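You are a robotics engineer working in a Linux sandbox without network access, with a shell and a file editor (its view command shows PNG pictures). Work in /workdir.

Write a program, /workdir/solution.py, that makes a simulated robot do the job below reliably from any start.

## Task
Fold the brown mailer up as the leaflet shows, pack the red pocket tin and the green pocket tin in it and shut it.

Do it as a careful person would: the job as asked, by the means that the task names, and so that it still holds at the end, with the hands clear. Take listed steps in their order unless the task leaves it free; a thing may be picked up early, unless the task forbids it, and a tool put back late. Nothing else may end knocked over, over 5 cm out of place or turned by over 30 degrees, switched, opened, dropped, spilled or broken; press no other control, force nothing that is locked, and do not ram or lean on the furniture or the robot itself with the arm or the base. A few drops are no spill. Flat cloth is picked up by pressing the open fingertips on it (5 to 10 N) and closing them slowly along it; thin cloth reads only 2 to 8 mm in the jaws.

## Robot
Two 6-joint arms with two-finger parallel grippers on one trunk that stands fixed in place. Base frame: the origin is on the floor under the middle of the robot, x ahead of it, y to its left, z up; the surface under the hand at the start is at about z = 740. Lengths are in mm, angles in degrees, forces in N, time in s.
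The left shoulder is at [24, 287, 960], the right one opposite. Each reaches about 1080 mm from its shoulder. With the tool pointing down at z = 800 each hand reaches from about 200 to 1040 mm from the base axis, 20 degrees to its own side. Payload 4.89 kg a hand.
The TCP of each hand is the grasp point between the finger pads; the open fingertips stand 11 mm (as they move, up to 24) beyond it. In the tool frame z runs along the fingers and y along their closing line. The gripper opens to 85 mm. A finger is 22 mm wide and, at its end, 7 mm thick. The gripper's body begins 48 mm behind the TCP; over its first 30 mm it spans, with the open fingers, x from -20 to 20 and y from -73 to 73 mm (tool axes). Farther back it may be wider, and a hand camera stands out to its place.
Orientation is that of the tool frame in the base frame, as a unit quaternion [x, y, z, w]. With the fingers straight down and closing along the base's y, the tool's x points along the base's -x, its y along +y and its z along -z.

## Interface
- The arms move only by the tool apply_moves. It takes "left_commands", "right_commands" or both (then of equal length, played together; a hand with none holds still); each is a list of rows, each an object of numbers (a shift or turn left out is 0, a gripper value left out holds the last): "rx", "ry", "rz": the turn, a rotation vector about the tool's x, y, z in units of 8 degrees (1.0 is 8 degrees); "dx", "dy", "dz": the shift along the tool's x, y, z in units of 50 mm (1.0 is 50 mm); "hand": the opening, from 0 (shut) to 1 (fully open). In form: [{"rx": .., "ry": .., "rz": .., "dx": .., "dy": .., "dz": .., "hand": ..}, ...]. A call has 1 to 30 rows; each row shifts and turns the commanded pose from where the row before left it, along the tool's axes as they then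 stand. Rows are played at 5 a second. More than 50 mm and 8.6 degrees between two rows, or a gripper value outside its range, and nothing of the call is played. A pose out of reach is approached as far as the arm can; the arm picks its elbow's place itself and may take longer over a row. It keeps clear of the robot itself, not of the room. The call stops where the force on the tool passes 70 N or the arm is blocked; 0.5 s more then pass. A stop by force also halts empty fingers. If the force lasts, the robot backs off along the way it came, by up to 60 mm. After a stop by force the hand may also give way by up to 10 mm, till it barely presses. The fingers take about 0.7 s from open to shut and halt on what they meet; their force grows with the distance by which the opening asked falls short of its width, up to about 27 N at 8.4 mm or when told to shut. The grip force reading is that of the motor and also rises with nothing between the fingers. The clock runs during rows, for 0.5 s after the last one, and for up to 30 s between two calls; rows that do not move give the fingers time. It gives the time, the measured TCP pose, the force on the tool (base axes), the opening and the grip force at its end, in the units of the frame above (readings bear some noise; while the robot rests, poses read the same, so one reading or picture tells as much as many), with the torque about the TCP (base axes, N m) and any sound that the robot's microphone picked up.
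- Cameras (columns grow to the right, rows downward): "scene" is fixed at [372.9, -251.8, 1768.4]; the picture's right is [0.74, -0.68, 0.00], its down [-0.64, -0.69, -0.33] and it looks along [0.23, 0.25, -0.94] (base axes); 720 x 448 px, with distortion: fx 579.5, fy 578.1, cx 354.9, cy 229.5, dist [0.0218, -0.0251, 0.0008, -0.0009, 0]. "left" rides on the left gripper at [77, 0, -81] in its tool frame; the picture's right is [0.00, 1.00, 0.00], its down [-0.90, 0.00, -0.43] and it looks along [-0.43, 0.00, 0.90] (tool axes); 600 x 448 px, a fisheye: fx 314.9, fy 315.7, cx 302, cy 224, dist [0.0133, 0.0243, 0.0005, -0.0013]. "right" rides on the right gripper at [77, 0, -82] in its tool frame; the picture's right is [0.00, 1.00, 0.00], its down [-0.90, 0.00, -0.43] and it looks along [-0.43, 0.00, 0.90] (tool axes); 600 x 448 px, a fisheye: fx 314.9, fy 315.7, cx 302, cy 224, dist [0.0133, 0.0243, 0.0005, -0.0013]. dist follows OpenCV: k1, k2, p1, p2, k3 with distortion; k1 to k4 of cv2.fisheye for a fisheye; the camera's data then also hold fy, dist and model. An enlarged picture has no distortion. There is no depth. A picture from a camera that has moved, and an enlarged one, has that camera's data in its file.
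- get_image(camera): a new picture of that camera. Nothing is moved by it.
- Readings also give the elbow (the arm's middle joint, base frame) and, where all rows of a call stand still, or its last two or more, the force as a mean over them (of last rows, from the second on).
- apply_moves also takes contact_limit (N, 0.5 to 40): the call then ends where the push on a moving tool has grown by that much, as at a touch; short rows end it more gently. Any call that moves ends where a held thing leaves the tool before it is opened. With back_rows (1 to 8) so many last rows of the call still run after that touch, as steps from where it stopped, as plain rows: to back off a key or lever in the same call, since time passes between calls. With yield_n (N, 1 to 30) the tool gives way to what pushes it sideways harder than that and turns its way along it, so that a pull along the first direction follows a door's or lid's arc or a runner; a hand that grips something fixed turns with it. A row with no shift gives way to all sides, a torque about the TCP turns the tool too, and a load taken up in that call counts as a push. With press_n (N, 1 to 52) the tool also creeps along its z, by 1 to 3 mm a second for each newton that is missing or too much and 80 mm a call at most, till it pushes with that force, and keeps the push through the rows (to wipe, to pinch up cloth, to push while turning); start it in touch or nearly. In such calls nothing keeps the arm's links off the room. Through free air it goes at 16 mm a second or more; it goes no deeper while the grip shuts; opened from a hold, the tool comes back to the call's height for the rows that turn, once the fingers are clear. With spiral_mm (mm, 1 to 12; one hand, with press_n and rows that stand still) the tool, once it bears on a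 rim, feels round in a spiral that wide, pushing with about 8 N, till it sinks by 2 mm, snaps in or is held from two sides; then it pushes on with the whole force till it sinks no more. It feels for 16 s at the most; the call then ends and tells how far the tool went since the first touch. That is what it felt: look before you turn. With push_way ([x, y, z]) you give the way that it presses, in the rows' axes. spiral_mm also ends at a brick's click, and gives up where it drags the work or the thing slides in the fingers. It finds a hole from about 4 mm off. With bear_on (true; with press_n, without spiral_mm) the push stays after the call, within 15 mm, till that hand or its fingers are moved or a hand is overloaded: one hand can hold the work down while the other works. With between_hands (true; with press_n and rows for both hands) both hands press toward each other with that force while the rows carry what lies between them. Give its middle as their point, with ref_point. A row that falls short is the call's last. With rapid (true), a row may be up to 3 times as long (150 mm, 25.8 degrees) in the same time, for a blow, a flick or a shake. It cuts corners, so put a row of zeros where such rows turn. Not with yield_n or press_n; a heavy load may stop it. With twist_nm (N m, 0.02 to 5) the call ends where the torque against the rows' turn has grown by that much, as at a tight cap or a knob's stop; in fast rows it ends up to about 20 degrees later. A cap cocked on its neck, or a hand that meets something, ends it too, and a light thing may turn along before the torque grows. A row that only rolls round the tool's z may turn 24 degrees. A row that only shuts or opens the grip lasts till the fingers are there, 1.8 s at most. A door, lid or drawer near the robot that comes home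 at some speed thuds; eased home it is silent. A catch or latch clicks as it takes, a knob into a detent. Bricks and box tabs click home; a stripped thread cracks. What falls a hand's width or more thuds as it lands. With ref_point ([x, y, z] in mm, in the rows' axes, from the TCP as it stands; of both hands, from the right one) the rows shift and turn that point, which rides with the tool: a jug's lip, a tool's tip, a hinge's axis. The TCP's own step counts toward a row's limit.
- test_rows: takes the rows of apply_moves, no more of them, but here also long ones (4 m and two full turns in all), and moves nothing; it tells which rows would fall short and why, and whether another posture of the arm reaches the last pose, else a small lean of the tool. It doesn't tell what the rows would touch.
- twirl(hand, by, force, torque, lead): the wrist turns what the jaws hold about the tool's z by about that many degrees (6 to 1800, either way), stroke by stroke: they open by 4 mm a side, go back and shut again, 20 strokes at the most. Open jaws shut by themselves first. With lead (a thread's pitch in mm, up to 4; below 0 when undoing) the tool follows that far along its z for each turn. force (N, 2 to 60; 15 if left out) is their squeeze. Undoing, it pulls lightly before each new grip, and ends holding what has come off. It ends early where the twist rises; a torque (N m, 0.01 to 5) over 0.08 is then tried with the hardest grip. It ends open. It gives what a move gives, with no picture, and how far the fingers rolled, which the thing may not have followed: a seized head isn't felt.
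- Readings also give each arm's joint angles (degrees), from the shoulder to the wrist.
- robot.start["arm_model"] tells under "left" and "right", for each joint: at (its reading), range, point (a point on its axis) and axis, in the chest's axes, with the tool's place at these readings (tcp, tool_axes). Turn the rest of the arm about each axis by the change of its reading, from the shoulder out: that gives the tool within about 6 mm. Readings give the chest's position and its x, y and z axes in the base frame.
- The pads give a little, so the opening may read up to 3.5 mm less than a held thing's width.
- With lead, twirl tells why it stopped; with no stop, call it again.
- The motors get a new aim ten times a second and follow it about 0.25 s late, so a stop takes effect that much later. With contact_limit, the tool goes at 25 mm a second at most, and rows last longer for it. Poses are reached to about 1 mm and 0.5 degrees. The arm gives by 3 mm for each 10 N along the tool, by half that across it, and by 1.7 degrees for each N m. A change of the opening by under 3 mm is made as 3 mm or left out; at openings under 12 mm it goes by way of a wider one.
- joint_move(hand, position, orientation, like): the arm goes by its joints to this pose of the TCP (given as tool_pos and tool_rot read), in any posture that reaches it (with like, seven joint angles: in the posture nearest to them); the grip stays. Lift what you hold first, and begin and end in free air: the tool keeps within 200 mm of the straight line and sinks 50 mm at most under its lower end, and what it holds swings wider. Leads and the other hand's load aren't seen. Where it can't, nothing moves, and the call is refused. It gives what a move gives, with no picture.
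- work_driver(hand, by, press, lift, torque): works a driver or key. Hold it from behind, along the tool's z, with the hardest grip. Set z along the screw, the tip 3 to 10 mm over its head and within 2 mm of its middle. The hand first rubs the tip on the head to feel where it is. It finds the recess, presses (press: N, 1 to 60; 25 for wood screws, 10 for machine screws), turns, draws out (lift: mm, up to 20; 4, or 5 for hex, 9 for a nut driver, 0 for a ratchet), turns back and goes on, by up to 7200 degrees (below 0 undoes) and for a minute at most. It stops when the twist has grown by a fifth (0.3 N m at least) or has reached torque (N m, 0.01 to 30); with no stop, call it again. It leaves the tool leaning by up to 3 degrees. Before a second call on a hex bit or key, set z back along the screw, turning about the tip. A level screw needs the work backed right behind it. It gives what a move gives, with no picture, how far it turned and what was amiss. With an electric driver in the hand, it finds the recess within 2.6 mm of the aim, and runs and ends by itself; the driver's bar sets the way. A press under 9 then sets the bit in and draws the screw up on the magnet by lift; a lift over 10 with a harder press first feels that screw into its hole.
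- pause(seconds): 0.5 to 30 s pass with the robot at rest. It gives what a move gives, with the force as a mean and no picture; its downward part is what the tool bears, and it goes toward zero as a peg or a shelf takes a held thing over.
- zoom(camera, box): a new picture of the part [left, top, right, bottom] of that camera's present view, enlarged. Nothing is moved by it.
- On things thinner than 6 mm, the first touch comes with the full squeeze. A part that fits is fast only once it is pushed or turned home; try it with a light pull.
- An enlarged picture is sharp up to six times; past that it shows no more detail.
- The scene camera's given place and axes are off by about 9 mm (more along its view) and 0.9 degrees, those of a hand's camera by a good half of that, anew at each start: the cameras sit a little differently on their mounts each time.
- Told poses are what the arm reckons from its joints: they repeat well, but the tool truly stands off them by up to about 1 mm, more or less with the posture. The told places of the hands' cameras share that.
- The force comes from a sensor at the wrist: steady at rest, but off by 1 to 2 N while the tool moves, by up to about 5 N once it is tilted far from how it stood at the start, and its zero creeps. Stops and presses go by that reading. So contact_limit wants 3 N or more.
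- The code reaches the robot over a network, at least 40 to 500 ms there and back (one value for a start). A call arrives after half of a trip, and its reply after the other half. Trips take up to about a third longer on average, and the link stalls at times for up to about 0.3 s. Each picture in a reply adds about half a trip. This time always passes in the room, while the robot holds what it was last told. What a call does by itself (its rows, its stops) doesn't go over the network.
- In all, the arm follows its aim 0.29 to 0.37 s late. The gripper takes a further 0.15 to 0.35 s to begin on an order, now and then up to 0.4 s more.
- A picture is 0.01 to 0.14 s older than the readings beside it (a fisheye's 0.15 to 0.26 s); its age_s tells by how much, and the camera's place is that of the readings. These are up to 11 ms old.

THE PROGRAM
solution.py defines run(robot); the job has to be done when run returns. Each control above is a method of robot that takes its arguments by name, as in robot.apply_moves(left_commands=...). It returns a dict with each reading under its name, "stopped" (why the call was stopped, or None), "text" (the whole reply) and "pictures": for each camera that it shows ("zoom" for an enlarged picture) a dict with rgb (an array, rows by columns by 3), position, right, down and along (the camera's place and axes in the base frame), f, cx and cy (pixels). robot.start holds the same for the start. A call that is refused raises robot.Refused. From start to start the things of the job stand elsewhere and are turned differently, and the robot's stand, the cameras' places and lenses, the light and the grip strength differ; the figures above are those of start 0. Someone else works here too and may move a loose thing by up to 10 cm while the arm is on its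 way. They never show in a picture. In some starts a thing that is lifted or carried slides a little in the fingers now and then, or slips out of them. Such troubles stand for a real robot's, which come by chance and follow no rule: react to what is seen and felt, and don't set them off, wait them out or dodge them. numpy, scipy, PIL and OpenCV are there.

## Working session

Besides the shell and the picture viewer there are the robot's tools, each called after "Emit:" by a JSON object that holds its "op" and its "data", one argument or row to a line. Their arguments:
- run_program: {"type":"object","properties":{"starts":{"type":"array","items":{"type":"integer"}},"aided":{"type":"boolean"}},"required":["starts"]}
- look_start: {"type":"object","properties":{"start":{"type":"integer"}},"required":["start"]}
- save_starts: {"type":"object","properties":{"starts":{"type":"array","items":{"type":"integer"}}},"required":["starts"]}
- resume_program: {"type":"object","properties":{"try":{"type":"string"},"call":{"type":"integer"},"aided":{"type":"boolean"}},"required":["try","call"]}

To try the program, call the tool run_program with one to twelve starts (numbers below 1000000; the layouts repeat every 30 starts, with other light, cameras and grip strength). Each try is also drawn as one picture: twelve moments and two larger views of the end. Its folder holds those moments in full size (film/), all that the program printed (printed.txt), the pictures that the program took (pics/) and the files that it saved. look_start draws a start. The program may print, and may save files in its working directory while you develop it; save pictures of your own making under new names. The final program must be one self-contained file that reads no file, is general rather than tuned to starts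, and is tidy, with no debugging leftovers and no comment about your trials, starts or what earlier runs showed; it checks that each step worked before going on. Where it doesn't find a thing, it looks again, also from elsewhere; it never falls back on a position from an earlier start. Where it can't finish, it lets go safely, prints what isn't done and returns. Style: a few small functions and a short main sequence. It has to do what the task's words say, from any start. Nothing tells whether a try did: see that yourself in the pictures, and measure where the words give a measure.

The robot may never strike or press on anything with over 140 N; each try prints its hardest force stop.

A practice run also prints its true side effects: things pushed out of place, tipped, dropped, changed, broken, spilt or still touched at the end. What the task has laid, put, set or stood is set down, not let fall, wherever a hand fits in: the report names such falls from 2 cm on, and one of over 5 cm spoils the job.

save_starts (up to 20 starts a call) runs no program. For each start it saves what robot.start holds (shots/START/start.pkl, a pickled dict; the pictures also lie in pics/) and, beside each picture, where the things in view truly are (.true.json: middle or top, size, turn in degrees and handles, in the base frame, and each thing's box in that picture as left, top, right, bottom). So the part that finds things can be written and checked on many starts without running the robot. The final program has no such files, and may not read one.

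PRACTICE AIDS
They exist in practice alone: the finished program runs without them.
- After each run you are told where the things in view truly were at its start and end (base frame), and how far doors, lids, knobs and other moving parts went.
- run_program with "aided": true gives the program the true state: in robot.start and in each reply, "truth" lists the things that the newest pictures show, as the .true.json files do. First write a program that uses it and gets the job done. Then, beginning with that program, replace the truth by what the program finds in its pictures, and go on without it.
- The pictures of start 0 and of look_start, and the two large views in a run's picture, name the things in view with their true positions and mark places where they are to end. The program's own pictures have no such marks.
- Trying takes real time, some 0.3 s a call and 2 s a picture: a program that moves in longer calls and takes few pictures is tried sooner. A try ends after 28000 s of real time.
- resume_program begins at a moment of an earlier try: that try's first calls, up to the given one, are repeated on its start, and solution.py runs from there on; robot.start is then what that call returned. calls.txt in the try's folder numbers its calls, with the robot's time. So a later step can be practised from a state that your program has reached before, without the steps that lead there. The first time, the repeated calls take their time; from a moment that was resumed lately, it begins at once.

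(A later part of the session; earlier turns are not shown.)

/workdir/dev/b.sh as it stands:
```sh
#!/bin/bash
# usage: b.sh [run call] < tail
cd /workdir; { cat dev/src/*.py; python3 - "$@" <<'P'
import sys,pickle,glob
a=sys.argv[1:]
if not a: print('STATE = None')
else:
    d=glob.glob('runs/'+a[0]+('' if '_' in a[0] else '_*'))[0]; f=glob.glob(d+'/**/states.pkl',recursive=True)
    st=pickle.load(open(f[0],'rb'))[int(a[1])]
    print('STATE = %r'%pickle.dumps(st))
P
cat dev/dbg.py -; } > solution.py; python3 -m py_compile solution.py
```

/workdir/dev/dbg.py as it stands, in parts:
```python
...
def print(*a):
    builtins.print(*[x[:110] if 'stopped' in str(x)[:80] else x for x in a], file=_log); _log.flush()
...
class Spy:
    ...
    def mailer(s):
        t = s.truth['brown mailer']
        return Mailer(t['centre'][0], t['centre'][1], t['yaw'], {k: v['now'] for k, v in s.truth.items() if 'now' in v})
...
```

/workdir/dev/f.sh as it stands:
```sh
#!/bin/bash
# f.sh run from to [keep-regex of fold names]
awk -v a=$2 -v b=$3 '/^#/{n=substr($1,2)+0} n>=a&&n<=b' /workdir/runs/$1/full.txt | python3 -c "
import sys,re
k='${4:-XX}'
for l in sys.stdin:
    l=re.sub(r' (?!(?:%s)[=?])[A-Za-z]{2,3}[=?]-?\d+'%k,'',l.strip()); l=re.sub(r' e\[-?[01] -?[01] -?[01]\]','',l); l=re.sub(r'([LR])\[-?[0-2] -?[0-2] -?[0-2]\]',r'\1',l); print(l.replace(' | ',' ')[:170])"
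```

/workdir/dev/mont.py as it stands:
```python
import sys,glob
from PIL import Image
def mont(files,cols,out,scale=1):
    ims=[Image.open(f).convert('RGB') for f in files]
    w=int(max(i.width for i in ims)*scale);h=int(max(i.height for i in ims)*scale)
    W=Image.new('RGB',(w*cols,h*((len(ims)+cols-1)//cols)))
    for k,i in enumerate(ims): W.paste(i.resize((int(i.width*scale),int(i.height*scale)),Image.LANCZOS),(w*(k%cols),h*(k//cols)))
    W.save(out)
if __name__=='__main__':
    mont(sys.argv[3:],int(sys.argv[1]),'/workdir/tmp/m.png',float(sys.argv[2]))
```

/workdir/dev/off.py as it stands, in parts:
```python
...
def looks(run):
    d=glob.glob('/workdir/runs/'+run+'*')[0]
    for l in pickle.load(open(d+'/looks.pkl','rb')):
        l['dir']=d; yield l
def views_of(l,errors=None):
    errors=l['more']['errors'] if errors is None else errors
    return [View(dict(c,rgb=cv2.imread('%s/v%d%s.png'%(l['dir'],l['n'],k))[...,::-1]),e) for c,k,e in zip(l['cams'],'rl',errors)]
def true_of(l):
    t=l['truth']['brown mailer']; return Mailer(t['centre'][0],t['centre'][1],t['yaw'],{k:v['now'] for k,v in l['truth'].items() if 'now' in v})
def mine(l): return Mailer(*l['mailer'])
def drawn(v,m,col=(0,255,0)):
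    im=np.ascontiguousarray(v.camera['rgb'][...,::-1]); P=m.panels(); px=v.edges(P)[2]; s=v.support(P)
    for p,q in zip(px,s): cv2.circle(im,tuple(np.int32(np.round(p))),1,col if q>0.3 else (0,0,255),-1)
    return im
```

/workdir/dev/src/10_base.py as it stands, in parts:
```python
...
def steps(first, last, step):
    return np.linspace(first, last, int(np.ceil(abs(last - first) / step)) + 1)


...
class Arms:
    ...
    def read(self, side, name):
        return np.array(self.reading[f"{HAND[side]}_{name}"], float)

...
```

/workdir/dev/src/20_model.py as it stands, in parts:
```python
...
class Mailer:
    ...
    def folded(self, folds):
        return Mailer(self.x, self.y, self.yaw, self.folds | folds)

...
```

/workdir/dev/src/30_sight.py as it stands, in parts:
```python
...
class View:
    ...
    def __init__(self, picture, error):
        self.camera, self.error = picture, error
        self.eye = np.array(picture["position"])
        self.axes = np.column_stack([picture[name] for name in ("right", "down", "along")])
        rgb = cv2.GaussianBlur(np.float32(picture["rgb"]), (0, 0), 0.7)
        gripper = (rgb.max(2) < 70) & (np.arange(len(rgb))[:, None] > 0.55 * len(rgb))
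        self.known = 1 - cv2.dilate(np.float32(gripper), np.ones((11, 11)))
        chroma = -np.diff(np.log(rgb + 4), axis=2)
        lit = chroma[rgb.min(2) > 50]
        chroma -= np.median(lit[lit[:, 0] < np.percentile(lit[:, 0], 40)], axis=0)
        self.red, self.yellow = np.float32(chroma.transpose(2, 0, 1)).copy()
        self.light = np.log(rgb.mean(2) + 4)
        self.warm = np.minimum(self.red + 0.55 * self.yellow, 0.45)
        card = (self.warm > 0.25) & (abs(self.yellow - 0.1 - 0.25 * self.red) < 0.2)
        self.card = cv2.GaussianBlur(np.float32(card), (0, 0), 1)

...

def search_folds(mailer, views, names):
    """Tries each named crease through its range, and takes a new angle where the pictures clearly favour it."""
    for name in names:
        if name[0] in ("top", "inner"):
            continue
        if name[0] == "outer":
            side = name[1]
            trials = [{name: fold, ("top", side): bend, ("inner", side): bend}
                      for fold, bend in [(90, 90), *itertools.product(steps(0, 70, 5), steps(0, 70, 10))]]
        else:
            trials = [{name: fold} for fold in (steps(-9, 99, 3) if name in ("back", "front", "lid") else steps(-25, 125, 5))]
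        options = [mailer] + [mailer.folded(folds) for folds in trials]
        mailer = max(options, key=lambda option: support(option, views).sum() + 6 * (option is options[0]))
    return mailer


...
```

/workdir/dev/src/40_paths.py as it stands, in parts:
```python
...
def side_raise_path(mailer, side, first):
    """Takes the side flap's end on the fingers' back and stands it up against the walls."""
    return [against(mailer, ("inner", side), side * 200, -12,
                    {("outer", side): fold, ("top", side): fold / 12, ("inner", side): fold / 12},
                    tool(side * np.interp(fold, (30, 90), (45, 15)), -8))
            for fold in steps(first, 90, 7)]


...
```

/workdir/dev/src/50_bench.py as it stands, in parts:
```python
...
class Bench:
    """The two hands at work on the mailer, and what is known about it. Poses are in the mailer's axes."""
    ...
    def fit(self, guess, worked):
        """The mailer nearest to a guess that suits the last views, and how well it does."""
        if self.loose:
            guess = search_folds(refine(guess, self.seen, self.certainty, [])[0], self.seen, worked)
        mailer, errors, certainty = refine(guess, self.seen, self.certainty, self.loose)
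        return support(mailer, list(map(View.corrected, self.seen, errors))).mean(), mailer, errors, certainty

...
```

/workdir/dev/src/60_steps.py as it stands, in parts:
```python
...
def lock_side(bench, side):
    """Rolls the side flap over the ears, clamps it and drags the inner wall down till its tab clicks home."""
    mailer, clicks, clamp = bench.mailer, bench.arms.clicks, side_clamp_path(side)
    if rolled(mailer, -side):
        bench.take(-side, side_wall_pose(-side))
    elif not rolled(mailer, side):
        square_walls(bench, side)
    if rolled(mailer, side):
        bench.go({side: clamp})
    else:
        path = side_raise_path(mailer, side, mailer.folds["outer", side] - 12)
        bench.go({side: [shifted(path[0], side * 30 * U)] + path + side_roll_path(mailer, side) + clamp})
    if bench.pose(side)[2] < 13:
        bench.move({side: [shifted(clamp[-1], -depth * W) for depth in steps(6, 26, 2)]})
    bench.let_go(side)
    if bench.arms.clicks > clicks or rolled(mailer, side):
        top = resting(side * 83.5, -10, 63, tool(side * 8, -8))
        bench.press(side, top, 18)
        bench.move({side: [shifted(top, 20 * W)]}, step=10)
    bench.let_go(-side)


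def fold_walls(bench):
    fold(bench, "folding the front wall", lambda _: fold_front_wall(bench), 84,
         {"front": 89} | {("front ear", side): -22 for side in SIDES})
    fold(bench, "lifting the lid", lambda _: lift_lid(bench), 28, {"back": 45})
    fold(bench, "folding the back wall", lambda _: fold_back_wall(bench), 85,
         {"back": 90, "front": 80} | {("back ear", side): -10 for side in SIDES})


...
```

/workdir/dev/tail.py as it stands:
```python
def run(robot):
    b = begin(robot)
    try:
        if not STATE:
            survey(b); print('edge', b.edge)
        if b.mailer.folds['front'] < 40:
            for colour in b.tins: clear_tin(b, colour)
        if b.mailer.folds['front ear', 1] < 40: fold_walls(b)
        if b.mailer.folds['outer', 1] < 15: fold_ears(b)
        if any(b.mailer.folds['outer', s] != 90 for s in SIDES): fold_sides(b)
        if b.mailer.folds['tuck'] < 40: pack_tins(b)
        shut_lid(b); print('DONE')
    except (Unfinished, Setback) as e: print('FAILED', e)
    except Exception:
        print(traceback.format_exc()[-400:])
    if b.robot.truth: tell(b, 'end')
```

Emit:
{"op": "run_program", "data": {
  "starts": [49,35,51,42],
  "aided": true
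}}

```text
start 49: the program ran to its end; ended at 912 s after 433 calls; force stops 0; side effects: none; picture: runs/044_start49/film.png
truly, at the start (base frame, mm): brown mailer middle [550.0, 48.0, 741.0], turned -127.0 degrees; red pocket tin middle [643.0, 329.0, 749.0], turned 13.0 degrees; brown mailer inside top [553.0, 46.0, 743.0], turned -127.0 degrees; green pocket tin middle [797.0, -195.0, 749.0], turned -149.0 degrees; brown mailer left front ear middle [549.0, 183.0, 741.0], turned to -0.0 degrees (shut 90.0, open 0.0); brown mailer left inner wall middle [663.0, 199.0, 741.0], turned to -0.0 degrees (shut 90.0, open 0.0); brown mailer left wall top middle [642.0, 172.0, 741.0], turned to -0.0 degrees (shut 90.0, open 0.0); brown mailer left outer wall middle [621.0, 144.0, 741.0], turned to -0.0 degrees (shut 90.0, open 0.0); brown mailer front wall middle [483.0, 97.0, 741.0], turned to 0.0 degrees (shut 90.0, open 0.0); brown mailer right lid wing middle [622.0, -130.0, 741.0], turned to 0.0 degrees (shut 90.0, open 0.0); brown mailer left back ear middle [679.0, 85.0, 741.0], turned to 0.0 degrees (shut 90.0, open 0.0); brown mailer right back ear middle [551.0, -87.0, 741.0], turned to 0.0 degrees (shut 90.0, open 0.0); brown mailer lid middle [681.0, -50.0, 741.0], turned to -0.0 degrees (shut 90.0, open 0.0); brown mailer tuck flap middle [744.0, -97.0, 741.0], turned to -0.0 degrees (shut 90.0, open 0.0); brown mailer back wall middle [616.0, -2.0, 741.0], turned to -0.0 degrees (shut 90.0, open 0.0); brown mailer right outer wall middle [478.0, -48.0, 741.0], turned to -0.0 degrees (shut 90.0, open 0.0)
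truly, at the end (base frame, mm): brown mailer right wall top middle [510.0, -76.0, 804.0], turned to 92.1 degrees (shut 90.0, open 0.0); brown mailer left wall top middle [523.0, 94.0, 804.0], turned to 91.8 degrees (shut 90.0, open 0.0); brown mailer right lid wing middle [513.0, -64.0, 779.0], turned to 98.3 degrees (shut 90.0, open 0.0); brown mailer right outer wall middle [510.0, -79.0, 773.0], turned to 89.6 degrees (shut 90.0, open 0.0); brown mailer right inner wall middle [511.0, -72.0, 774.0], turned to 87.2 degrees (shut 90.0, open 0.0); brown mailer left lid wing middle [523.0, 83.0, 779.0], turned to 97.4 degrees (shut 90.0, open 0.0); brown mailer left outer wall middle [523.0, 98.0, 773.0], turned to 89.6 degrees (shut 90.0, open 0.0); brown mailer left inner wall middle [522.0, 90.0, 774.0], turned to 87.5 degrees (shut 90.0, open 0.0); brown mailer lid middle [517.0, 9.0, 802.0], turned to 91.5 degrees (shut 90.0, open 0.0); brown mailer front wall middle [465.0, 13.0, 773.0], turned to 89.3 degrees (shut 90.0, open 0.0); brown mailer tuck flap middle [468.0, 13.0, 772.0], turned to 88.1 degrees (shut 90.0, open 0.0); brown mailer back wall middle [567.0, 6.0, 773.0], turned to 91.1 degrees (shut 90.0, open 0.0)
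truly, parts that move: brown mailer left front ear turns from 90 (shut) to 0 (open) degrees: -0 at the start, -45.9 to 172 on the way, 89.8 at the end; brown mailer left inner wall turns from 90 (shut) to 0 (open) degrees: -0 at the start, -0 to 109.6 on the way, 87.5 at the end; brown mailer left wall top turns from 90 (shut) to 0 (open) degrees: -0 at the start, -0.5 to 98.9 on the way, 91.8 at the end; brown mailer left outer wall turns from 90 (shut) to 0 (open) degrees: -0 at the start, -0 to 90.4 on the way, 89.6 at the end; brown mailer front wall turns from 90 (shut) to 0 (open) degrees: 0 at the start, 0 to 151.3 on the way, 89.3 at the end; brown mailer right lid wing turns from 90 (shut) to 0 (open) degrees: 0 at the start, -10.1 to 172 on the way, 98.3 at the end; brown mailer left back ear turns from 90 (shut) to 0 (open) degrees: 0 at the start, -48.9 to 167.1 on the way, 90 at the end; brown mailer right back ear turns from 90 (shut) to 0 (open) degrees: 0 at the start, -48.9 to 165.5 on the way, 89.5 at the end

start 35: the program ran to its end; ended at 777 s after 408 calls; force stops 2, the hardest at 221 N; side effects: none; picture: runs/044_start35/film.png
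truly, at the start (base frame, mm): brown mailer middle [747.0, -26.0, 741.0], turned 119.0 degrees; red pocket tin middle [805.0, 266.0, 749.0], turned 1.0 degrees; brown mailer inside top [744.0, -28.0, 743.0], turned 119.0 degrees; green pocket tin middle [733.0, -279.0, 749.0], turned 124.0 degrees; brown mailer left lid wing middle [651.0, -193.0, 741.0], turned to 0.0 degrees (shut 90.0, open 0.0); brown mailer right inner wall middle [657.0, 140.0, 741.0], turned to -0.0 degrees (shut 90.0, open 0.0); brown mailer left back ear middle [727.0, -160.0, 741.0], turned to 0.0 degrees (shut 90.0, open 0.0); brown mailer right wall top middle [673.0, 110.0, 741.0], turned to -0.0 degrees (shut 90.0, open 0.0); brown mailer tuck flap middle [535.0, -142.0, 741.0], turned to -0.0 degrees (shut 90.0, open 0.0); brown mailer lid middle [603.0, -105.0, 741.0], turned to -0.0 degrees (shut 90.0, open 0.0); brown mailer right outer wall middle [690.0, 79.0, 741.0], turned to -0.0 degrees (shut 90.0, open 0.0); brown mailer right front ear middle [768.0, 107.0, 741.0], turned to -0.0 degrees (shut 90.0, open 0.0); brown mailer back wall middle [674.0, -66.0, 741.0], turned to -0.0 degrees (shut 90.0, open 0.0); brown mailer left wall top middle [821.0, -162.0, 741.0], turned to -0.0 degrees (shut 90.0, open 0.0); brown mailer left inner wall middle [837.0, -192.0, 741.0], turned to -0.0 degrees (shut 90.0, open 0.0); brown mailer left outer wall middle [805.0, -132.0, 741.0], turned to -0.0 degrees (shut 90.0, open 0.0)
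truly, at the end (base frame, mm): brown mailer middle [632.0, 7.0, 741.0], turned -90.0 degrees; red pocket tin middle [810.0, 340.0, 749.0], turned 1.0 degrees; brown mailer inside top [636.0, 7.0, 743.0], turned -90.0 degrees; green pocket tin middle [732.0, -349.0, 749.0], turned 124.0 degrees; brown mailer left lid wing middle [685.0, 107.0, 854.0], turned to 0.3 degrees (shut 90.0, open 0.0); brown mailer right lid wing middle [686.0, -93.0, 854.0], turned to 0.3 degrees (shut 90.0, open 0.0); brown mailer tuck flap middle [686.0, 7.0, 932.0], turned to 1.0 degrees (shut 90.0, open 0.0); brown mailer right wall top middle [633.0, -78.0, 805.0], turned to 88.4 degrees (shut 90.0, open 0.0); brown mailer left inner wall middle [632.0, 138.0, 786.0], turned to 57.8 degrees (shut 90.0, open 0.0); brown mailer lid middle [685.0, 7.0, 854.0], turned to 0.5 degrees (shut 90.0, open 0.0); brown mailer right outer wall middle [633.0, -82.0, 773.0], turned to 89.6 degrees (shut 90.0, open 0.0); brown mailer right inner wall middle [633.0, -75.0, 774.0], turned to 91.0 degrees (shut 90.0, open 0.0); brown mailer left front ear middle [603.0, 91.0, 771.0], turned to 92.4 degrees (shut 90.0, open 0.0); brown mailer left wall top middle [631.0, 157.0, 759.0], turned to 59.6 degrees (shut 90.0, open 0.0); brown mailer left back ear middle [698.0, 109.0, 771.0], turned to -40.3 degrees (shut 90.0, open 0.0); brown mailer left outer wall middle [632.0, 126.0, 749.0], turned to 13.1 degrees (shut 90.0, open 0.0)
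truly, parts that move: brown mailer left lid wing turns from 90 (shut) to 0 (open) degrees: 0 at the start, 0 to 0.3 on the way, 0.3 at the end; brown mailer right inner wall turns from 90 (shut) to 0 (open) degrees: -0 at the start, -0 to 109.1 on the way, 91 at the end; brown mailer left back ear turns from 90 (shut) to 0 (open) degrees: 0 at the start, -76 to 0.8 on the way, -40.3 at the end; brown mailer right wall top turns from 90 (shut) to 0 (open) degrees: -0 at the start, -0 to 99.4 on the way, 88.4 at the end; brown mailer tuck flap turns from 90 (shut) to 0 (open) degrees: -0 at the start, -0 to 7.8 on the way, 1 at the end; brown mailer lid turns from 90 (shut) to 0 (open) degrees: -0 at the start, -3.8 to 13.7 on the way, 0.5 at the end; brown mailer right outer wall turns from 90 (shut) to 0 (open) degrees: -0 at the start, -0 to 90.4 on the way, 89.6 at the end; brown mailer right front ear turns from 90 (shut) to 0 (open) degrees: -0 at the start, -40.6 to 172 on the way, 89.5 at the end

start 51: the program ran to its end; ended at 1059 s after 477 calls; force stops 0; side effects: none; picture: runs/044_start51/film.png
truly, at the start (base frame, mm): brown mailer middle [691.0, 45.0, 741.0], turned -125.0 degrees; red pocket tin middle [887.0, 328.0, 749.0], turned -56.0 degrees; brown mailer inside top [694.0, 42.0, 743.0], turned -125.0 degrees; green pocket tin middle [864.0, -286.0, 749.0], turned 115.0 degrees; brown mailer right inner wall middle [583.0, -110.0, 741.0], turned to -0.0 degrees (shut 90.0, open 0.0); brown mailer right wall top middle [603.0, -82.0, 741.0], turned to -0.0 degrees (shut 90.0, open 0.0); brown mailer right back ear middle [697.0, -90.0, 741.0], turned to 0.0 degrees (shut 90.0, open 0.0); brown mailer right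 lid wing middle [769.0, -131.0, 741.0], turned to 0.0 degrees (shut 90.0, open 0.0); brown mailer right outer wall middle [623.0, -54.0, 741.0], turned to -0.0 degrees (shut 90.0, open 0.0); brown mailer right front ear middle [563.0, 3.0, 741.0], turned to -0.0 degrees (shut 90.0, open 0.0); brown mailer back wall middle [759.0, -3.0, 741.0], turned to -0.0 degrees (shut 90.0, open 0.0); brown mailer lid middle [826.0, -49.0, 741.0], turned to -0.0 degrees (shut 90.0, open 0.0); brown mailer left front ear middle [686.0, 180.0, 741.0], turned to -0.0 degrees (shut 90.0, open 0.0); brown mailer tuck flap middle [890.0, -94.0, 741.0], turned to -0.0 degrees (shut 90.0, open 0.0); brown mailer front wall middle [623.0, 92.0, 741.0], turned to 0.0 degrees (shut 90.0, open 0.0); brown mailer left outer wall middle [760.0, 143.0, 741.0], turned to -0.0 degrees (shut 90.0, open 0.0)
truly, at the end (base frame, mm): brown mailer right wall top middle [612.0, -78.0, 804.0], turned to 92.1 degrees (shut 90.0, open 0.0); brown mailer left wall top middle [625.0, 92.0, 804.0], turned to 92.1 degrees (shut 90.0, open 0.0); brown mailer right lid wing middle [614.0, -67.0, 779.0], turned to 97.7 degrees (shut 90.0, open 0.0); brown mailer right outer wall middle [611.0, -82.0, 773.0], turned to 89.6 degrees (shut 90.0, open 0.0); brown mailer right inner wall middle [612.0, -75.0, 774.0], turned to 87.2 degrees (shut 90.0, open 0.0); brown mailer left lid wing middle [625.0, 80.0, 779.0], turned to 97.5 degrees (shut 90.0, open 0.0); brown mailer left outer wall middle [625.0, 95.0, 773.0], turned to 89.6 degrees (shut 90.0, open 0.0); brown mailer left inner wall middle [624.0, 88.0, 774.0], turned to 87.3 degrees (shut 90.0, open 0.0); brown mailer lid middle [618.0, 7.0, 802.0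], turned to 91.4 degrees (shut 90.0, open 0.0); brown mailer front wall middle [566.0, 11.0, 773.0], turned to 89.2 degrees (shut 90.0, open 0.0); brown mailer tuck flap middle [569.0, 10.0, 772.0], turned to 88.1 degrees (shut 90.0, open 0.0); brown mailer back wall middle [669.0, 3.0, 773.0], turned to 91.1 degrees (shut 90.0, open 0.0)
truly, parts that move: brown mailer right inner wall turns from 90 (shut) to 0 (open) degrees: -0 at the start, -0 to 109.6 on the way, 87.2 at the end; brown mailer right wall top turns from 90 (shut) to 0 (open) degrees: -0 at the start, -0 to 98.6 on the way, 92.1 at the end; brown mailer right back ear turns from 90 (shut) to 0 (open) degrees: 0 at the start, -48.2 to 164.7 on the way, 89.5 at the end; brown mailer right lid wing turns from 90 (shut) to 0 (open) degrees: 0 at the start, -9.8 to 172 on the way, 97.7 at the end; brown mailer right outer wall turns from 90 (shut) to 0 (open) degrees: -0 at the start, -0 to 90.1 on the way, 89.6 at the end; brown mailer right front ear turns from 90 (shut) to 0 (open) degrees: -0 at the start, -28 to 172 on the way, 89.5 at the end; brown mailer back wall turns from 90 (shut) to 0 (open) degrees: -0 at the start, -0.1 to 153.2 on the way, 91.1 at the end; brown mailer lid turns from 90 (shut) to 0 (open) degrees: -0 at the start, -3 to 91.5 on the way, 91.4 at the end

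start 42: the program ran to its end; ended at 965 s after 459 calls; force stops 0; side effects: none; picture: runs/044_start42/film.png
truly, at the start (base frame, mm): brown mailer middle [553.0, -131.0, 741.0], turned -104.0 degrees; red pocket tin middle [658.0, 168.0, 749.0], turned 121.0 degrees; brown mailer inside top [557.0, -132.0, 743.0], turned -104.0 degrees; green pocket tin middle [614.0, -376.0, 749.0], turned -165.0 degrees; brown mailer right inner wall middle [506.0, -314.0, 741.0], turned to -0.0 degrees (shut 90.0, open 0.0); brown mailer right wall top middle [515.0, -281.0, 741.0], turned to -0.0 degrees (shut 90.0, open 0.0); brown mailer left inner wall middle [600.0, 52.0, 741.0], turned to -0.0 degrees (shut 90.0, open 0.0); brown mailer right outer wall middle [523.0, -247.0, 741.0], turned to -0.0 degrees (shut 90.0, open 0.0); brown mailer left wall top middle [591.0, 19.0, 741.0], turned to -0.0 degrees (shut 90.0, open 0.0); brown mailer right back ear middle [605.0, -255.0, 741.0], turned to 0.0 degrees (shut 90.0, open 0.0); brown mailer right front ear middle [447.0, -215.0, 741.0], turned to -0.0 degrees (shut 90.0, open 0.0); brown mailer left outer wall middle [583.0, -14.0, 741.0], turned to -0.0 degrees (shut 90.0, open 0.0); brown mailer left back ear middle [659.0, -47.0, 741.0], turned to 0.0 degrees (shut 90.0, open 0.0); brown mailer right lid wing middle [687.0, -268.0, 741.0], turned to 0.0 degrees (shut 90.0, open 0.0); brown mailer left front ear middle [501.0, -6.0, 741.0], turned to -0.0 degrees (shut 90.0, open 0.0); brown mailer back wall middle [634.0, -151.0, 741.0], turned to -0.0 degrees (shut 90.0, open 0.0)
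truly, at the end (base frame, mm): brown mailer middle [521.0, 5.0, 741.0], turned -94.0 degrees; brown mailer right wall top middle [516.0, -80.0, 804.0], turned to 91.7 degrees (shut 90.0, open 0.0); brown mailer left wall top middle [526.0, 90.0, 804.0], turned to 93.8 degrees (shut 90.0, open 0.0); brown mailer right lid wing middle [518.0, -69.0, 779.0], turned to 96.9 degrees (shut 90.0, open 0.0); brown mailer right outer wall middle [515.0, -84.0, 773.0], turned to 89.6 degrees (shut 90.0, open 0.0); brown mailer right inner wall middle [516.0, -76.0, 774.0], turned to 87.7 degrees (shut 90.0, open 0.0); brown mailer left lid wing middle [527.0, 78.0, 779.0], turned to 98.5 degrees (shut 90.0, open 0.0); brown mailer left outer wall middle [526.0, 93.0, 773.0], turned to 89.6 degrees (shut 90.0, open 0.0); brown mailer left inner wall middle [526.0, 86.0, 773.0], turned to 85.5 degrees (shut 90.0, open 0.0); brown mailer lid middle [521.0, 5.0, 802.0], turned to 91.5 degrees (shut 90.0, open 0.0); brown mailer front wall middle [469.0, 8.0, 773.0], turned to 89.3 degrees (shut 90.0, open 0.0); brown mailer back wall middle [572.0, 2.0, 773.0], turned to 91.1 degrees (shut 90.0, open 0.0)
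truly, parts that move: brown mailer right inner wall turns from 90 (shut) to 0 (open) degrees: -0 at the start, -0 to 109.2 on the way, 87.7 at the end; brown mailer right wall top turns from 90 (shut) to 0 (open) degrees: -0 at the start, -0 to 98.2 on the way, 91.7 at the end; brown mailer left inner wall turns from 90 (shut) to 0 (open) degrees: -0 at the start, -0 to 109.3 on the way, 85.5 at the end; brown mailer right outer wall turns from 90 (shut) to 0 (open) degrees: -0 at the start, -0 to 90.4 on the way, 89.6 at the end; brown mailer left wall top turns from 90 (shut) to 0 (open) degrees: -0 at the start, -0.5 to 98.9 on the way, 93.8 at the end; brown mailer right back ear turns from 90 (shut) to 0 (open) degrees: 0 at the start, -44.8 to 163.7 on the way, 89.5 at the end; brown mailer right front ear turns from 90 (shut) to 0 (open) degrees: -0 at the start, -43.5 to 172 on the way, 89.4 at the end; brown mailer left outer wall turns from 90 (shut) to 0 (open) degrees: -0 at the start, -0.1 to 90.4 on the way, 89.6 at the end
```

```bash
cd /workdir; cut -c1-150 runs/044_start35/log.txt
```

```text
#6 look s0.93 [747 -26 119] d[-1.2 -2.2 -0.8] 
#12 look s0.94 [747 -26 119] d[-0.4 1.7 -0.5] 
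#18 look s0.96 [747 -26 119]  
#24 look s0.94 [747 -26 119]  
#48 look s0.94 [747 -26 119]  
edge 520.0
#62 look s0.94 [747 -26 119]  
#76 look s0.94 [747 -26 119]  
#96 look s0.94 [677 19 175] d[-1.4 2.1 -0.5] 
#109 look s0.94 [677 5 -179]  
#123 look s0.94 [603 15 -101] d[-0.5 2.3 -0.6] 
#136 look s0.94 [604 0 -93] d[-1.7 1.9 -0.1] 
#152 fr s0.86 [607 0 -92] d[-2.2 0.7 -0.1] fr=90 FEr=-21 FEl=-21
#165 look s0.75 [638 -1 -90] d[-2.4 0.6 -0.2] fr=86
#188 ba s0.80 [631 3 -91]  fr=89(86!) ba?44(44)
#205 ba s0.61 [629 4 -92] d[-1.7 0.2 -0.4] fr?75(71) ba?93(94) BEr=-28 BEl?-28(131)
#221 FEr s0.65 [628 4 -92]  fr?73(70) ba?93(94) FEr=96
#237 BEr s0.63 [625 5 -94]  fr?73(71) ba?78(78) BEr=91
#253 FEl s0.70 [622 4 -94]  fr?72(70) ba?78(78) FEl=96
#271 oR s0.67 [621 5 -94] d[-1.6 1.3 0.0] fr?72(70) ba?78(78) oR=40
#289 oL s0.64 [619 5 -94] d[-2.3 0.1 0.4] fr?72(71) ba?78(77) oL?38(40)
#302 look s0.57 [637 1 -90] d[-2.8 0.0 0.0] fr?72(70) ba?78(77)
  #316 {'heard': 'click'}
#328 oR s0.64 [634 0 -90] d[-1.9 1.1 0.2] fr?88(88) ba?89(89) FEr=89 BEr?89(90) oR=90 tR=94 iR=85
  #337 STOP stopped in row 4 (left hand): the held thing left the tool; the commanded p
#344 oL s0.66 [633 2 -90] d[-1.9 -0.5 0.6] fr?88(88) ba?89(84) li=1(7!) FEl=89 BEl?-40(87) oL=50 tL=56 iL=40(47!)
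#361 oL s0.55 [632 2 -89] d[-1.9 0.3 -0.2] fr?91(89) ba?88(85) li=1(7!) FEl=94 BEl?-40(87) oL=27 tL=60 iL=48(78!)
#378 oL s0.69 [632 3 -89] d[-0.8 1.8 -0.5] fr?91(89) ba?89(87) li=1(4!) FEl=92 BEl=-40(88!) oL?12(12) tL?60(64) iL=58(72!)
  #385 STOP stopped in row 8 (left hand): the force on the tool passed its limit at 221
locking the left wall: stopped in row 8 (left hand): the force on the tool passed its limit at 221 N (the read
#393 oL s0.68 [632 5 -89]  fr?91(89) ba?89(87) li=0(4!) FEl=92 BEl=-40(88!) oL?13(13) tL?60(60) iL=58
  #400 STOP stopped in row 8 (left hand): the force on the tool passed its limit at 189
locking the left wall: stopped in row 8 (left hand): the force on the tool passed its limit at 189 N (the read
#408 oL s0.57 [632 7 -90]  fr?91(92) ba?89(86) li=0(4!) FEl=92 BEl?-40(85) oL?13(12) tL=60 iL=58
FAILED locking the left wall
#408 end | [632 7 741] y-90 t0 iR=91 BEl?-40 tR=88 oR=90 FEr=90 ba?89 tL=60 iL=58 oL?13 BEr=89 fr?91 FEl=92 | L[1 0 0] e[0 0 0] w0 R[0 -1 4] e[0 -1 0]
```

```bash
cd /workdir; cat dev/off.py | cut -c1-200; dev/f.sh 044_start35 329 339 'oL|tL|iL|ba' | cut -c1-140; python3 dev/mont.py 2 0.8 runs/044_start35/v205r.png runs/044_start35/v205l.png
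```

```text
import sys,glob,pickle,numpy as np,cv2
for f in sorted(glob.glob('/workdir/dev/src/*.py')): exec(compile(open(f).read(),f,'exec'))
np.set_printoptions(precision=1,suppress=True,linewidth=200)
def looks(run):
    d=glob.glob('/workdir/runs/'+run+'*')[0]
    for l in pickle.load(open(d+'/looks.pkl','rb')):
        l['dir']=d; yield l
def views_of(l,errors=None):
    errors=l['more']['errors'] if errors is None else errors
    return [View(dict(c,rgb=cv2.imread('%s/v%d%s.png'%(l['dir'],l['n'],k))[...,::-1]),e) for c,k,e in zip(l['cams'],'rl',errors)]
def true_of(l):
    t=l['truth']['brown mailer']; return Mailer(t['centre'][0],t['centre'][1],t['yaw'],{k:v['now'] for k,v in l['truth'].items() if 'now' in v})
def mine(l): return Mailer(*l['mailer'])
def drawn(v,m,col=(0,255,0)):
    im=np.ascontiguousarray(v.camera['rgb'][...,::-1]); P=m.panels(); px=v.edges(P)[2]; s=v.support(P)
    for p,q in zip(px,s): cv2.circle(im,tuple(np.int32(np.round(p))),1,col if q>0.3 else (0,0,255),-1)
    return im
#329 take [634 0 741] y-90 t0 ba?89 oL?37 L w0 R[1 -2 3] w30
in place 0.49 0.60
#333 take [633 1 742] y-90 t0 ba=89 oL=37 L w0 R[1 -2 3] w10
#334 lock_side [633 2 742] y-90 t0 ba=89 oL=37 L w0 R w10
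#335 lock_side [633 -5 742] y-90 t0 ba?89 tL=99 iL=40 oL=91 L[-23 3 17] e[-7 3 6] w53 R[21 -2 4] e[6 0 0] w10
#336 lock_side [631 2 741] y-89 t0 ba?89 tL=95 iL=67 oL=89 L[4 1 17] e[1 2 8] w46 R[0 -3 2] w10
stopped in row 4 (left hand): the held thing left the tool; the commanded pose is now the measured one
#337 let_go [633 2 742] y-90 t0 ba?89 tL=64 iL=44 oL=61 L w32 R w10
#338 let_go [633 2 741] y-90 t0 ba?89 tL=65 iL=44 oL=60 L w30 R w30
#339 step_back [633 2 741] y-90 t0 ba?89 tL=56 iL=40 oL=50 L w0 R w0
```

View /workdir/tmp/m.png

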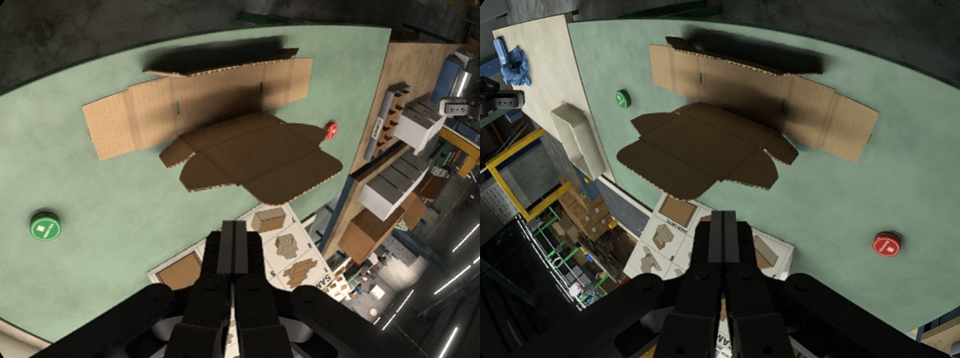

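```bash
cd /workdir; for r in 044_start49 044_start51 044_start42; do n=$(grep "lock_side" runs/$r/full.txt | tail -1 | sed 's/#\([0-9]*\) .*/\1/'); dev/f.sh $r $((n-8)) $((n-2)) 'oL|tL|iL' | grep -E "lock_side" | cut -c1-130; done; dev/f.sh 044_start35 312 317 'oR|tR|iR' | cut -c1-130
cat > tmp/v1.py <<'E'
exec(open('/workdir/dev/off.py').read())
ims=[]
for l in looks('044_start35'):
    if l['n'] in (205,):
        vs=views_of(l); t=true_of(l).folded({('back ear',-1):-28})
        for v in vs:
            ims.append(np.hstack([drawn(v,t)[20:290,60:540],cv2.cvtColor(np.uint8(v.card*v.known*255),cv2.COLOR_GRAY2BGR)[20:290,60:540]]))
cv2.imwrite('tmp/m.png',np.vstack(ims))
E
python3 tmp/v1.py
```

```text
#290 lock_side [517 5 742] y-93 t0 oL?40 L w0 R w10
#291 lock_side [517 5 741] y-93 t0 iL=36 tL=99 oL=90 L w46 R[1 -2 3] w10
#292 lock_side [518 5 742] y-93 t0 iL=110 tL=70 oL=90 L[2 2 3] e[0 1 2] w10 R w10
#293 lock_side [517 5 742] y-93 t0 iL=92 tL=88 oL=90 L[-3 -3 33] e[1 2 14] w10 R w10
#334 lock_side [620 4 742] y-93 t0 oL?39 L w0 R[-3 -1 0] w10
#335 lock_side [620 4 742] y-93 t0 oL=90 tL=99 iL=36 L w46 R w10
#336 lock_side [620 4 742] y-93 t0 oL=90 tL=71 iL=109 L[2 0 3] w9 R[-3 -2 0] w10
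#337 lock_side [620 4 742] y-93 t0 oL=90 tL=95 iL=86 L[-1 -8 45] e[0 1 20] w9 R[-4 1 0] w10
#316 lock_side [522 4 742] y-93 t0 oL?40 L[-2 -3 -1] w0 R w10
#317 lock_side [522 4 742] y-93 t0 iL=35 tL=99 oL=90 L[0 -1 3] w46 R w10
#318 lock_side [521 4 742] y-93 t0 iL=109 tL=71 oL=90 L w9 R[3 2 -3] w10
#319 lock_side [521 4 742] y-93 t0 iL=92 tL=88 oL=90 L[-4 -5 37] e[0 1 15] w9 R[3 4 -3] w10
#312 let_go [634 0 742] y-90 t0 oR=40 L[2 0 7] e[0 0 2] w3 R w30
#313 lock_side [634 0 742] y-90 t0 oR=40 L[-1 -1 8] e[0 0 2] w3 R[0 -1 3] w0
#314 lock_side [634 0 742] y-90 t0 iR=36 tR=99 oR=90 L[0 -1 6] e[0 0 2] w3 R[0 -1 3] w46
#315 lock_side [634 1 742] y-90 t0 iR=109 tR=71 oR=90 L[-2 -1 6] e[-1 0 2] w3 R[1 0 6] e[1 1 2] w9
#316 lock_side [634 1 742] y-90 t0 iR=86 tR=95 oR=90 L e[-1 0 2] w3 R[6 -10 47] e[0 2 21] w9
#317 let_go [634 0 742] y-90 t0 iR=86 tR=93 oR=90 L[2 -1 7] e[-1 0 2] w3 R w30
```

View /workdir/tmp/m.png

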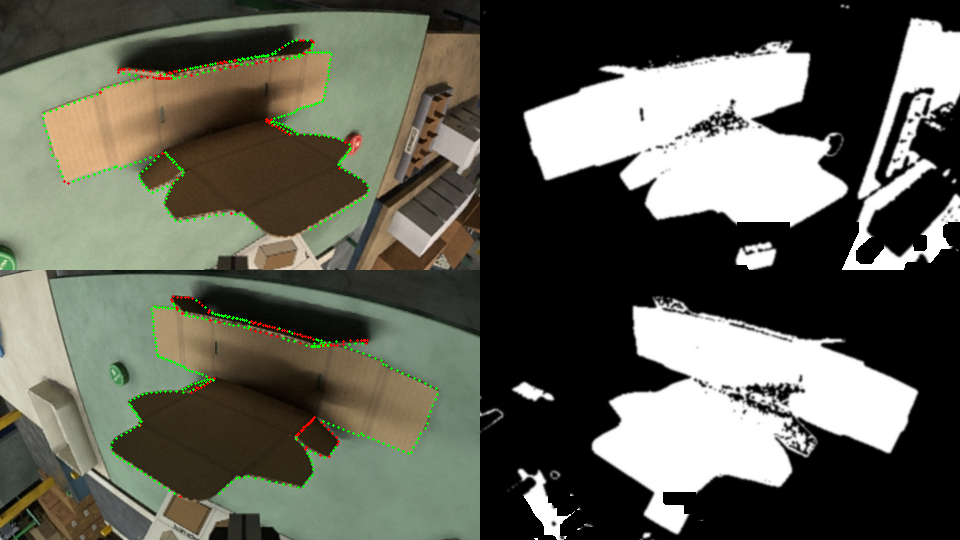

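```bash
cd /workdir; cat > tmp/v2.py <<'E'
exec(open('/workdir/dev/off.py').read())
for l in looks('044_start35'):
    if l['n']==205:
        vs=views_of(l)
        for k,pts in ((1,dict(ear=(318+60,165+20),base=(310+60,118+20),front=(260+60,55+20),shadow=(290+60,50+20),lid=(200+60,170+20),sh2=(350+60,62+20))),(0,dict(base=(240+60,115+20),shadow=(200+60,48+20),fear=(298+60,46+20)))):
            v=vs[k]
            for n,(x,y) in pts.items():
                s=np.s_[y-3:y+4,x-3:x+4]
                print(k,n,v.camera['rgb'][s].reshape(-1,3).mean(0),'sd',v.camera['rgb'][s].reshape(-1,3).std(0),'red %.2f+-%.2f yel %.2f+-%.2f'%(v.red[s].mean(),v.red[s].std(),v.yellow[s].mean(),v.yellow[s].std()))
E
python3 tmp/v2.py
```

```text
1 ear [41.5 31.8 16.7] sd [2.4 1.8 1.4] red 0.41+-0.01 yel 0.39+-0.02
1 base [25.6 16.9  7.3] sd [1.6 1.4 1.4] red 0.51+-0.03 yel 0.47+-0.05
1 front [30.8 26.2 15.2] sd [29.4 25.9 21.6] red 0.30+-0.05 yel 0.36+-0.13
1 shadow [ 9.3 11.9  8.3] sd [1.3 1.2 1.4] red -0.01+-0.02 yel 0.10+-0.04
1 lid [49.6 40.  23.8] sd [1.2 1.1 1.1] red 0.37+-0.01 yel 0.30+-0.01
1 sh2 [10.4 12.4  8.3] sd [1.4 1.4 1.3] red 0.04+-0.02 yel 0.13+-0.04
0 base [30.3 18.7  8.3] sd [3.3 2.5 1.9] red 0.50+-0.03 yel 0.43+-0.04
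0 shadow [17.9 20.  13.9] sd [1.8 2.1 2.1] red 0.01+-0.03 yel 0.12+-0.04
0 fear [30.  24.5 13.2] sd [4.2 3.5 2.6] red 0.27+-0.02 yel 0.33+-0.04
```

```bash
cd /workdir; nproc; python3 - <<'E'
p='dev/src/30_sight.py'; s=open(p).read()
s=s.replace('''        card = (self.warm > 0.25) & (abs(self.yellow - 0.1 - 0.25 * self.red) < 0.2)
''','''        hue = self.yellow - 0.25 * self.red  # card in the shade looks yellower
        card = (self.warm > 0.25) & (hue > -0.1) & (hue < np.interp(self.light, (3.6, 4.4), (0.55, 0.3)))
''')
old=s[s.index('def search_folds'):s.index('        options = [mailer] +')]
new='''def search_folds(mailer, views, names):
    """Tries the first crease through its range and the others near their angles; takes what the pictures clearly favour."""
    for count, name in enumerate(names):
        if name[0] in ("top", "inner"):
            continue
        if count:
            trials = [{name: mailer.folds[name] + change} for change in steps(-21, 21, 3)]
        elif name[0] == "outer":
            trials = [{name: fold, ("top", name[1]): bend, ("inner", name[1]): bend}
                      for fold, bend in [(90, 90), *itertools.product(steps(0, 70, 5), steps(0, 70, 10))]]
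        else:
            trials = [{name: fold} for fold in (steps(-9, 99, 3) if name in ("back", "front", "lid") else steps(-25, 125, 5))]
'''
s=s.replace(old,new); open(p,'w').write(s)
p='dev/src/60_steps.py'; s=open(p).read()
s=s.replace('{("back ear", side): -10 for','{("back ear", side): -22 for')
s=s.replace('side_raise_path(mailer, side, mailer.folds["outer", side] - 12)','side_raise_path(mailer, side, max(15, mailer.folds["outer", side] - 12))')
open(p,'w').write(s)
E
cat > dev/reg.py <<'E'
import os; os.environ['OMP_NUM_THREADS']=os.environ['OPENBLAS_NUM_THREADS']='1'
exec(open('/workdir/dev/off.py').read())
from multiprocessing import Pool
cv2.setNumThreads(1)
def one(l):
    b=Bench.__new__(Bench); b.__dict__.update(l['more']); b.mailer=mine(l); b.seen=views_of(l); e=l['expected'] or {}
    e={k:(-22 if v==-10 else v) for k,v in e.items()}
    gs=[b.mailer.folded(e),b.mailer][:1+bool(e)]
    sc,m,*_=max((b.fit(g,e) for g in gs),key=lambda f:f[0]); t=true_of(l)
    fresh={k for k,v in l['truth'].items() if 'now' in v and v['at']>=l['n']-8}
    return l['dir'][-11:],l['n'],next(iter(e),'look'),sc,np.hypot(m.x-t.x,m.y-t.y),{k:(round(t.folds[k]),round(m.folds[k])) for k in b.loose if k in fresh and abs(t.folds[k]-m.folds[k])>(5 if k in('front','back','lid') else 10)}
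L=[l for r in sys.argv[1:] for d in sorted(glob.glob('/workdir/runs/'+r+'*')) for l in looks(d.split('/')[-1]) if 'expected' in l and l['n']>30]
R=Pool().map(one,L)
for r in R:
    if r[3]<0.58 or r[4]>3.2 or r[5]: print(r[0],r[1],r[2],'s%.2f d%.1f'%r[3:5],r[5])
print(len(R),'mean s %.3f d %.2f'%(np.mean([r[3] for r in R]),np.mean([r[4] for r in R])))
E
time python3 dev/reg.py 043 044 2>&1 | cut -c1-170 | tail -40
```

```text
2
043_start13 70 look s-0.28 d87.9 {}
043_start13 84 look s0.05 d12.5 {}
043_start13 97 look s-0.18 d4.8 {}
043_start13 152 front s0.87 d0.7 {'front': (90, 95)}
043_start34 84 look s-0.06 d31.4 {}
043_start34 111 look s-0.15 d77.9 {}
043_start34 124 look s0.05 d3.8 {}
043_start34 319 ('outer', 1) s0.75 d1.2 {('back ear', 1): (89, 108)}
043_start34 340 ('outer', -1) s0.72 d0.2 {('front ear', -1): (89, 102), ('back ear', -1): (89, 104)}
043_start36 115 look s-0.10 d62.5 {}
043_start36 142 look s-0.02 d69.7 {}
043_start36 371 ('outer', -1) s0.72 d0.8 {('front ear', -1): (89, 102), ('back ear', -1): (89, 102)}
043_start49 83 look s-0.04 d69.9 {}
/043_start8 69 look s-0.25 d85.0 {}
/043_start8 167 ('front ear', 1) s0.72 d1.6 {'front': (71, 78)}
044_start35 96 look s-0.11 d92.3 {}
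044_start35 123 look s-0.09 d72.0 {}
044_start35 221 ('front ear', 1) s0.72 d1.6 {('back ear', -1): (-28, 138)}
044_start35 237 ('back ear', 1) s0.71 d1.5 {('back ear', -1): (-28, 139)}
044_start35 253 ('front ear', -1) s0.72 d1.6 {('back ear', -1): (-28, 139)}
044_start35 271 ('outer', 1) s0.72 d2.1 {('back ear', -1): (-26, 139)}
044_start35 289 ('outer', -1) s0.70 d2.3 {('back ear', -1): (-26, 138)}
044_start35 302 look s0.68 d2.8 {('back ear', -1): (-28, 139)}
044_start35 328 ('outer', 1) s0.71 d2.2 {('back ear', 1): (89, 103)}
044_start35 344 ('outer', -1) s0.71 d1.7 {('back ear', -1): (-40, 148), 'lid': (1, 7)}
044_start35 361 ('outer', -1) s0.67 d1.8 {('back ear', -1): (-40, 87), 'lid': (1, 6), ('inner', -1): (48, 78)}
044_start35 378 ('outer', -1) s0.70 d2.0 {('back ear', -1): (-40, 88), ('inner', -1): (58, 72)}
044_start35 393 ('outer', -1) s0.70 d1.8 {('back ear', -1): (-40, 89), ('inner', -1): (58, 71)}
044_start42 89 look s-0.10 d108.3 {}
044_start42 331 ('outer', -1) s0.71 d0.3 {('front ear', -1): (89, 102), ('back ear', -1): (89, 102)}
044_start49 89 look s-0.03 d70.8 {}
044_start49 305 ('outer', -1) s0.72 d0.9 {('back ear', -1): (89, 101)}
044_start51 120 look s-0.19 d96.8 {}
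044_start51 349 ('outer', -1) s0.72 d0.7 {('front ear', -1): (89, 102)}
201 mean s 0.728 d 5.54
real	1m23.908s
user	2m28.618s
sys	0m1.647s
```

```bash
cd /workdir; dev/b.sh < dev/tail.py
```

```text
(no output)
```

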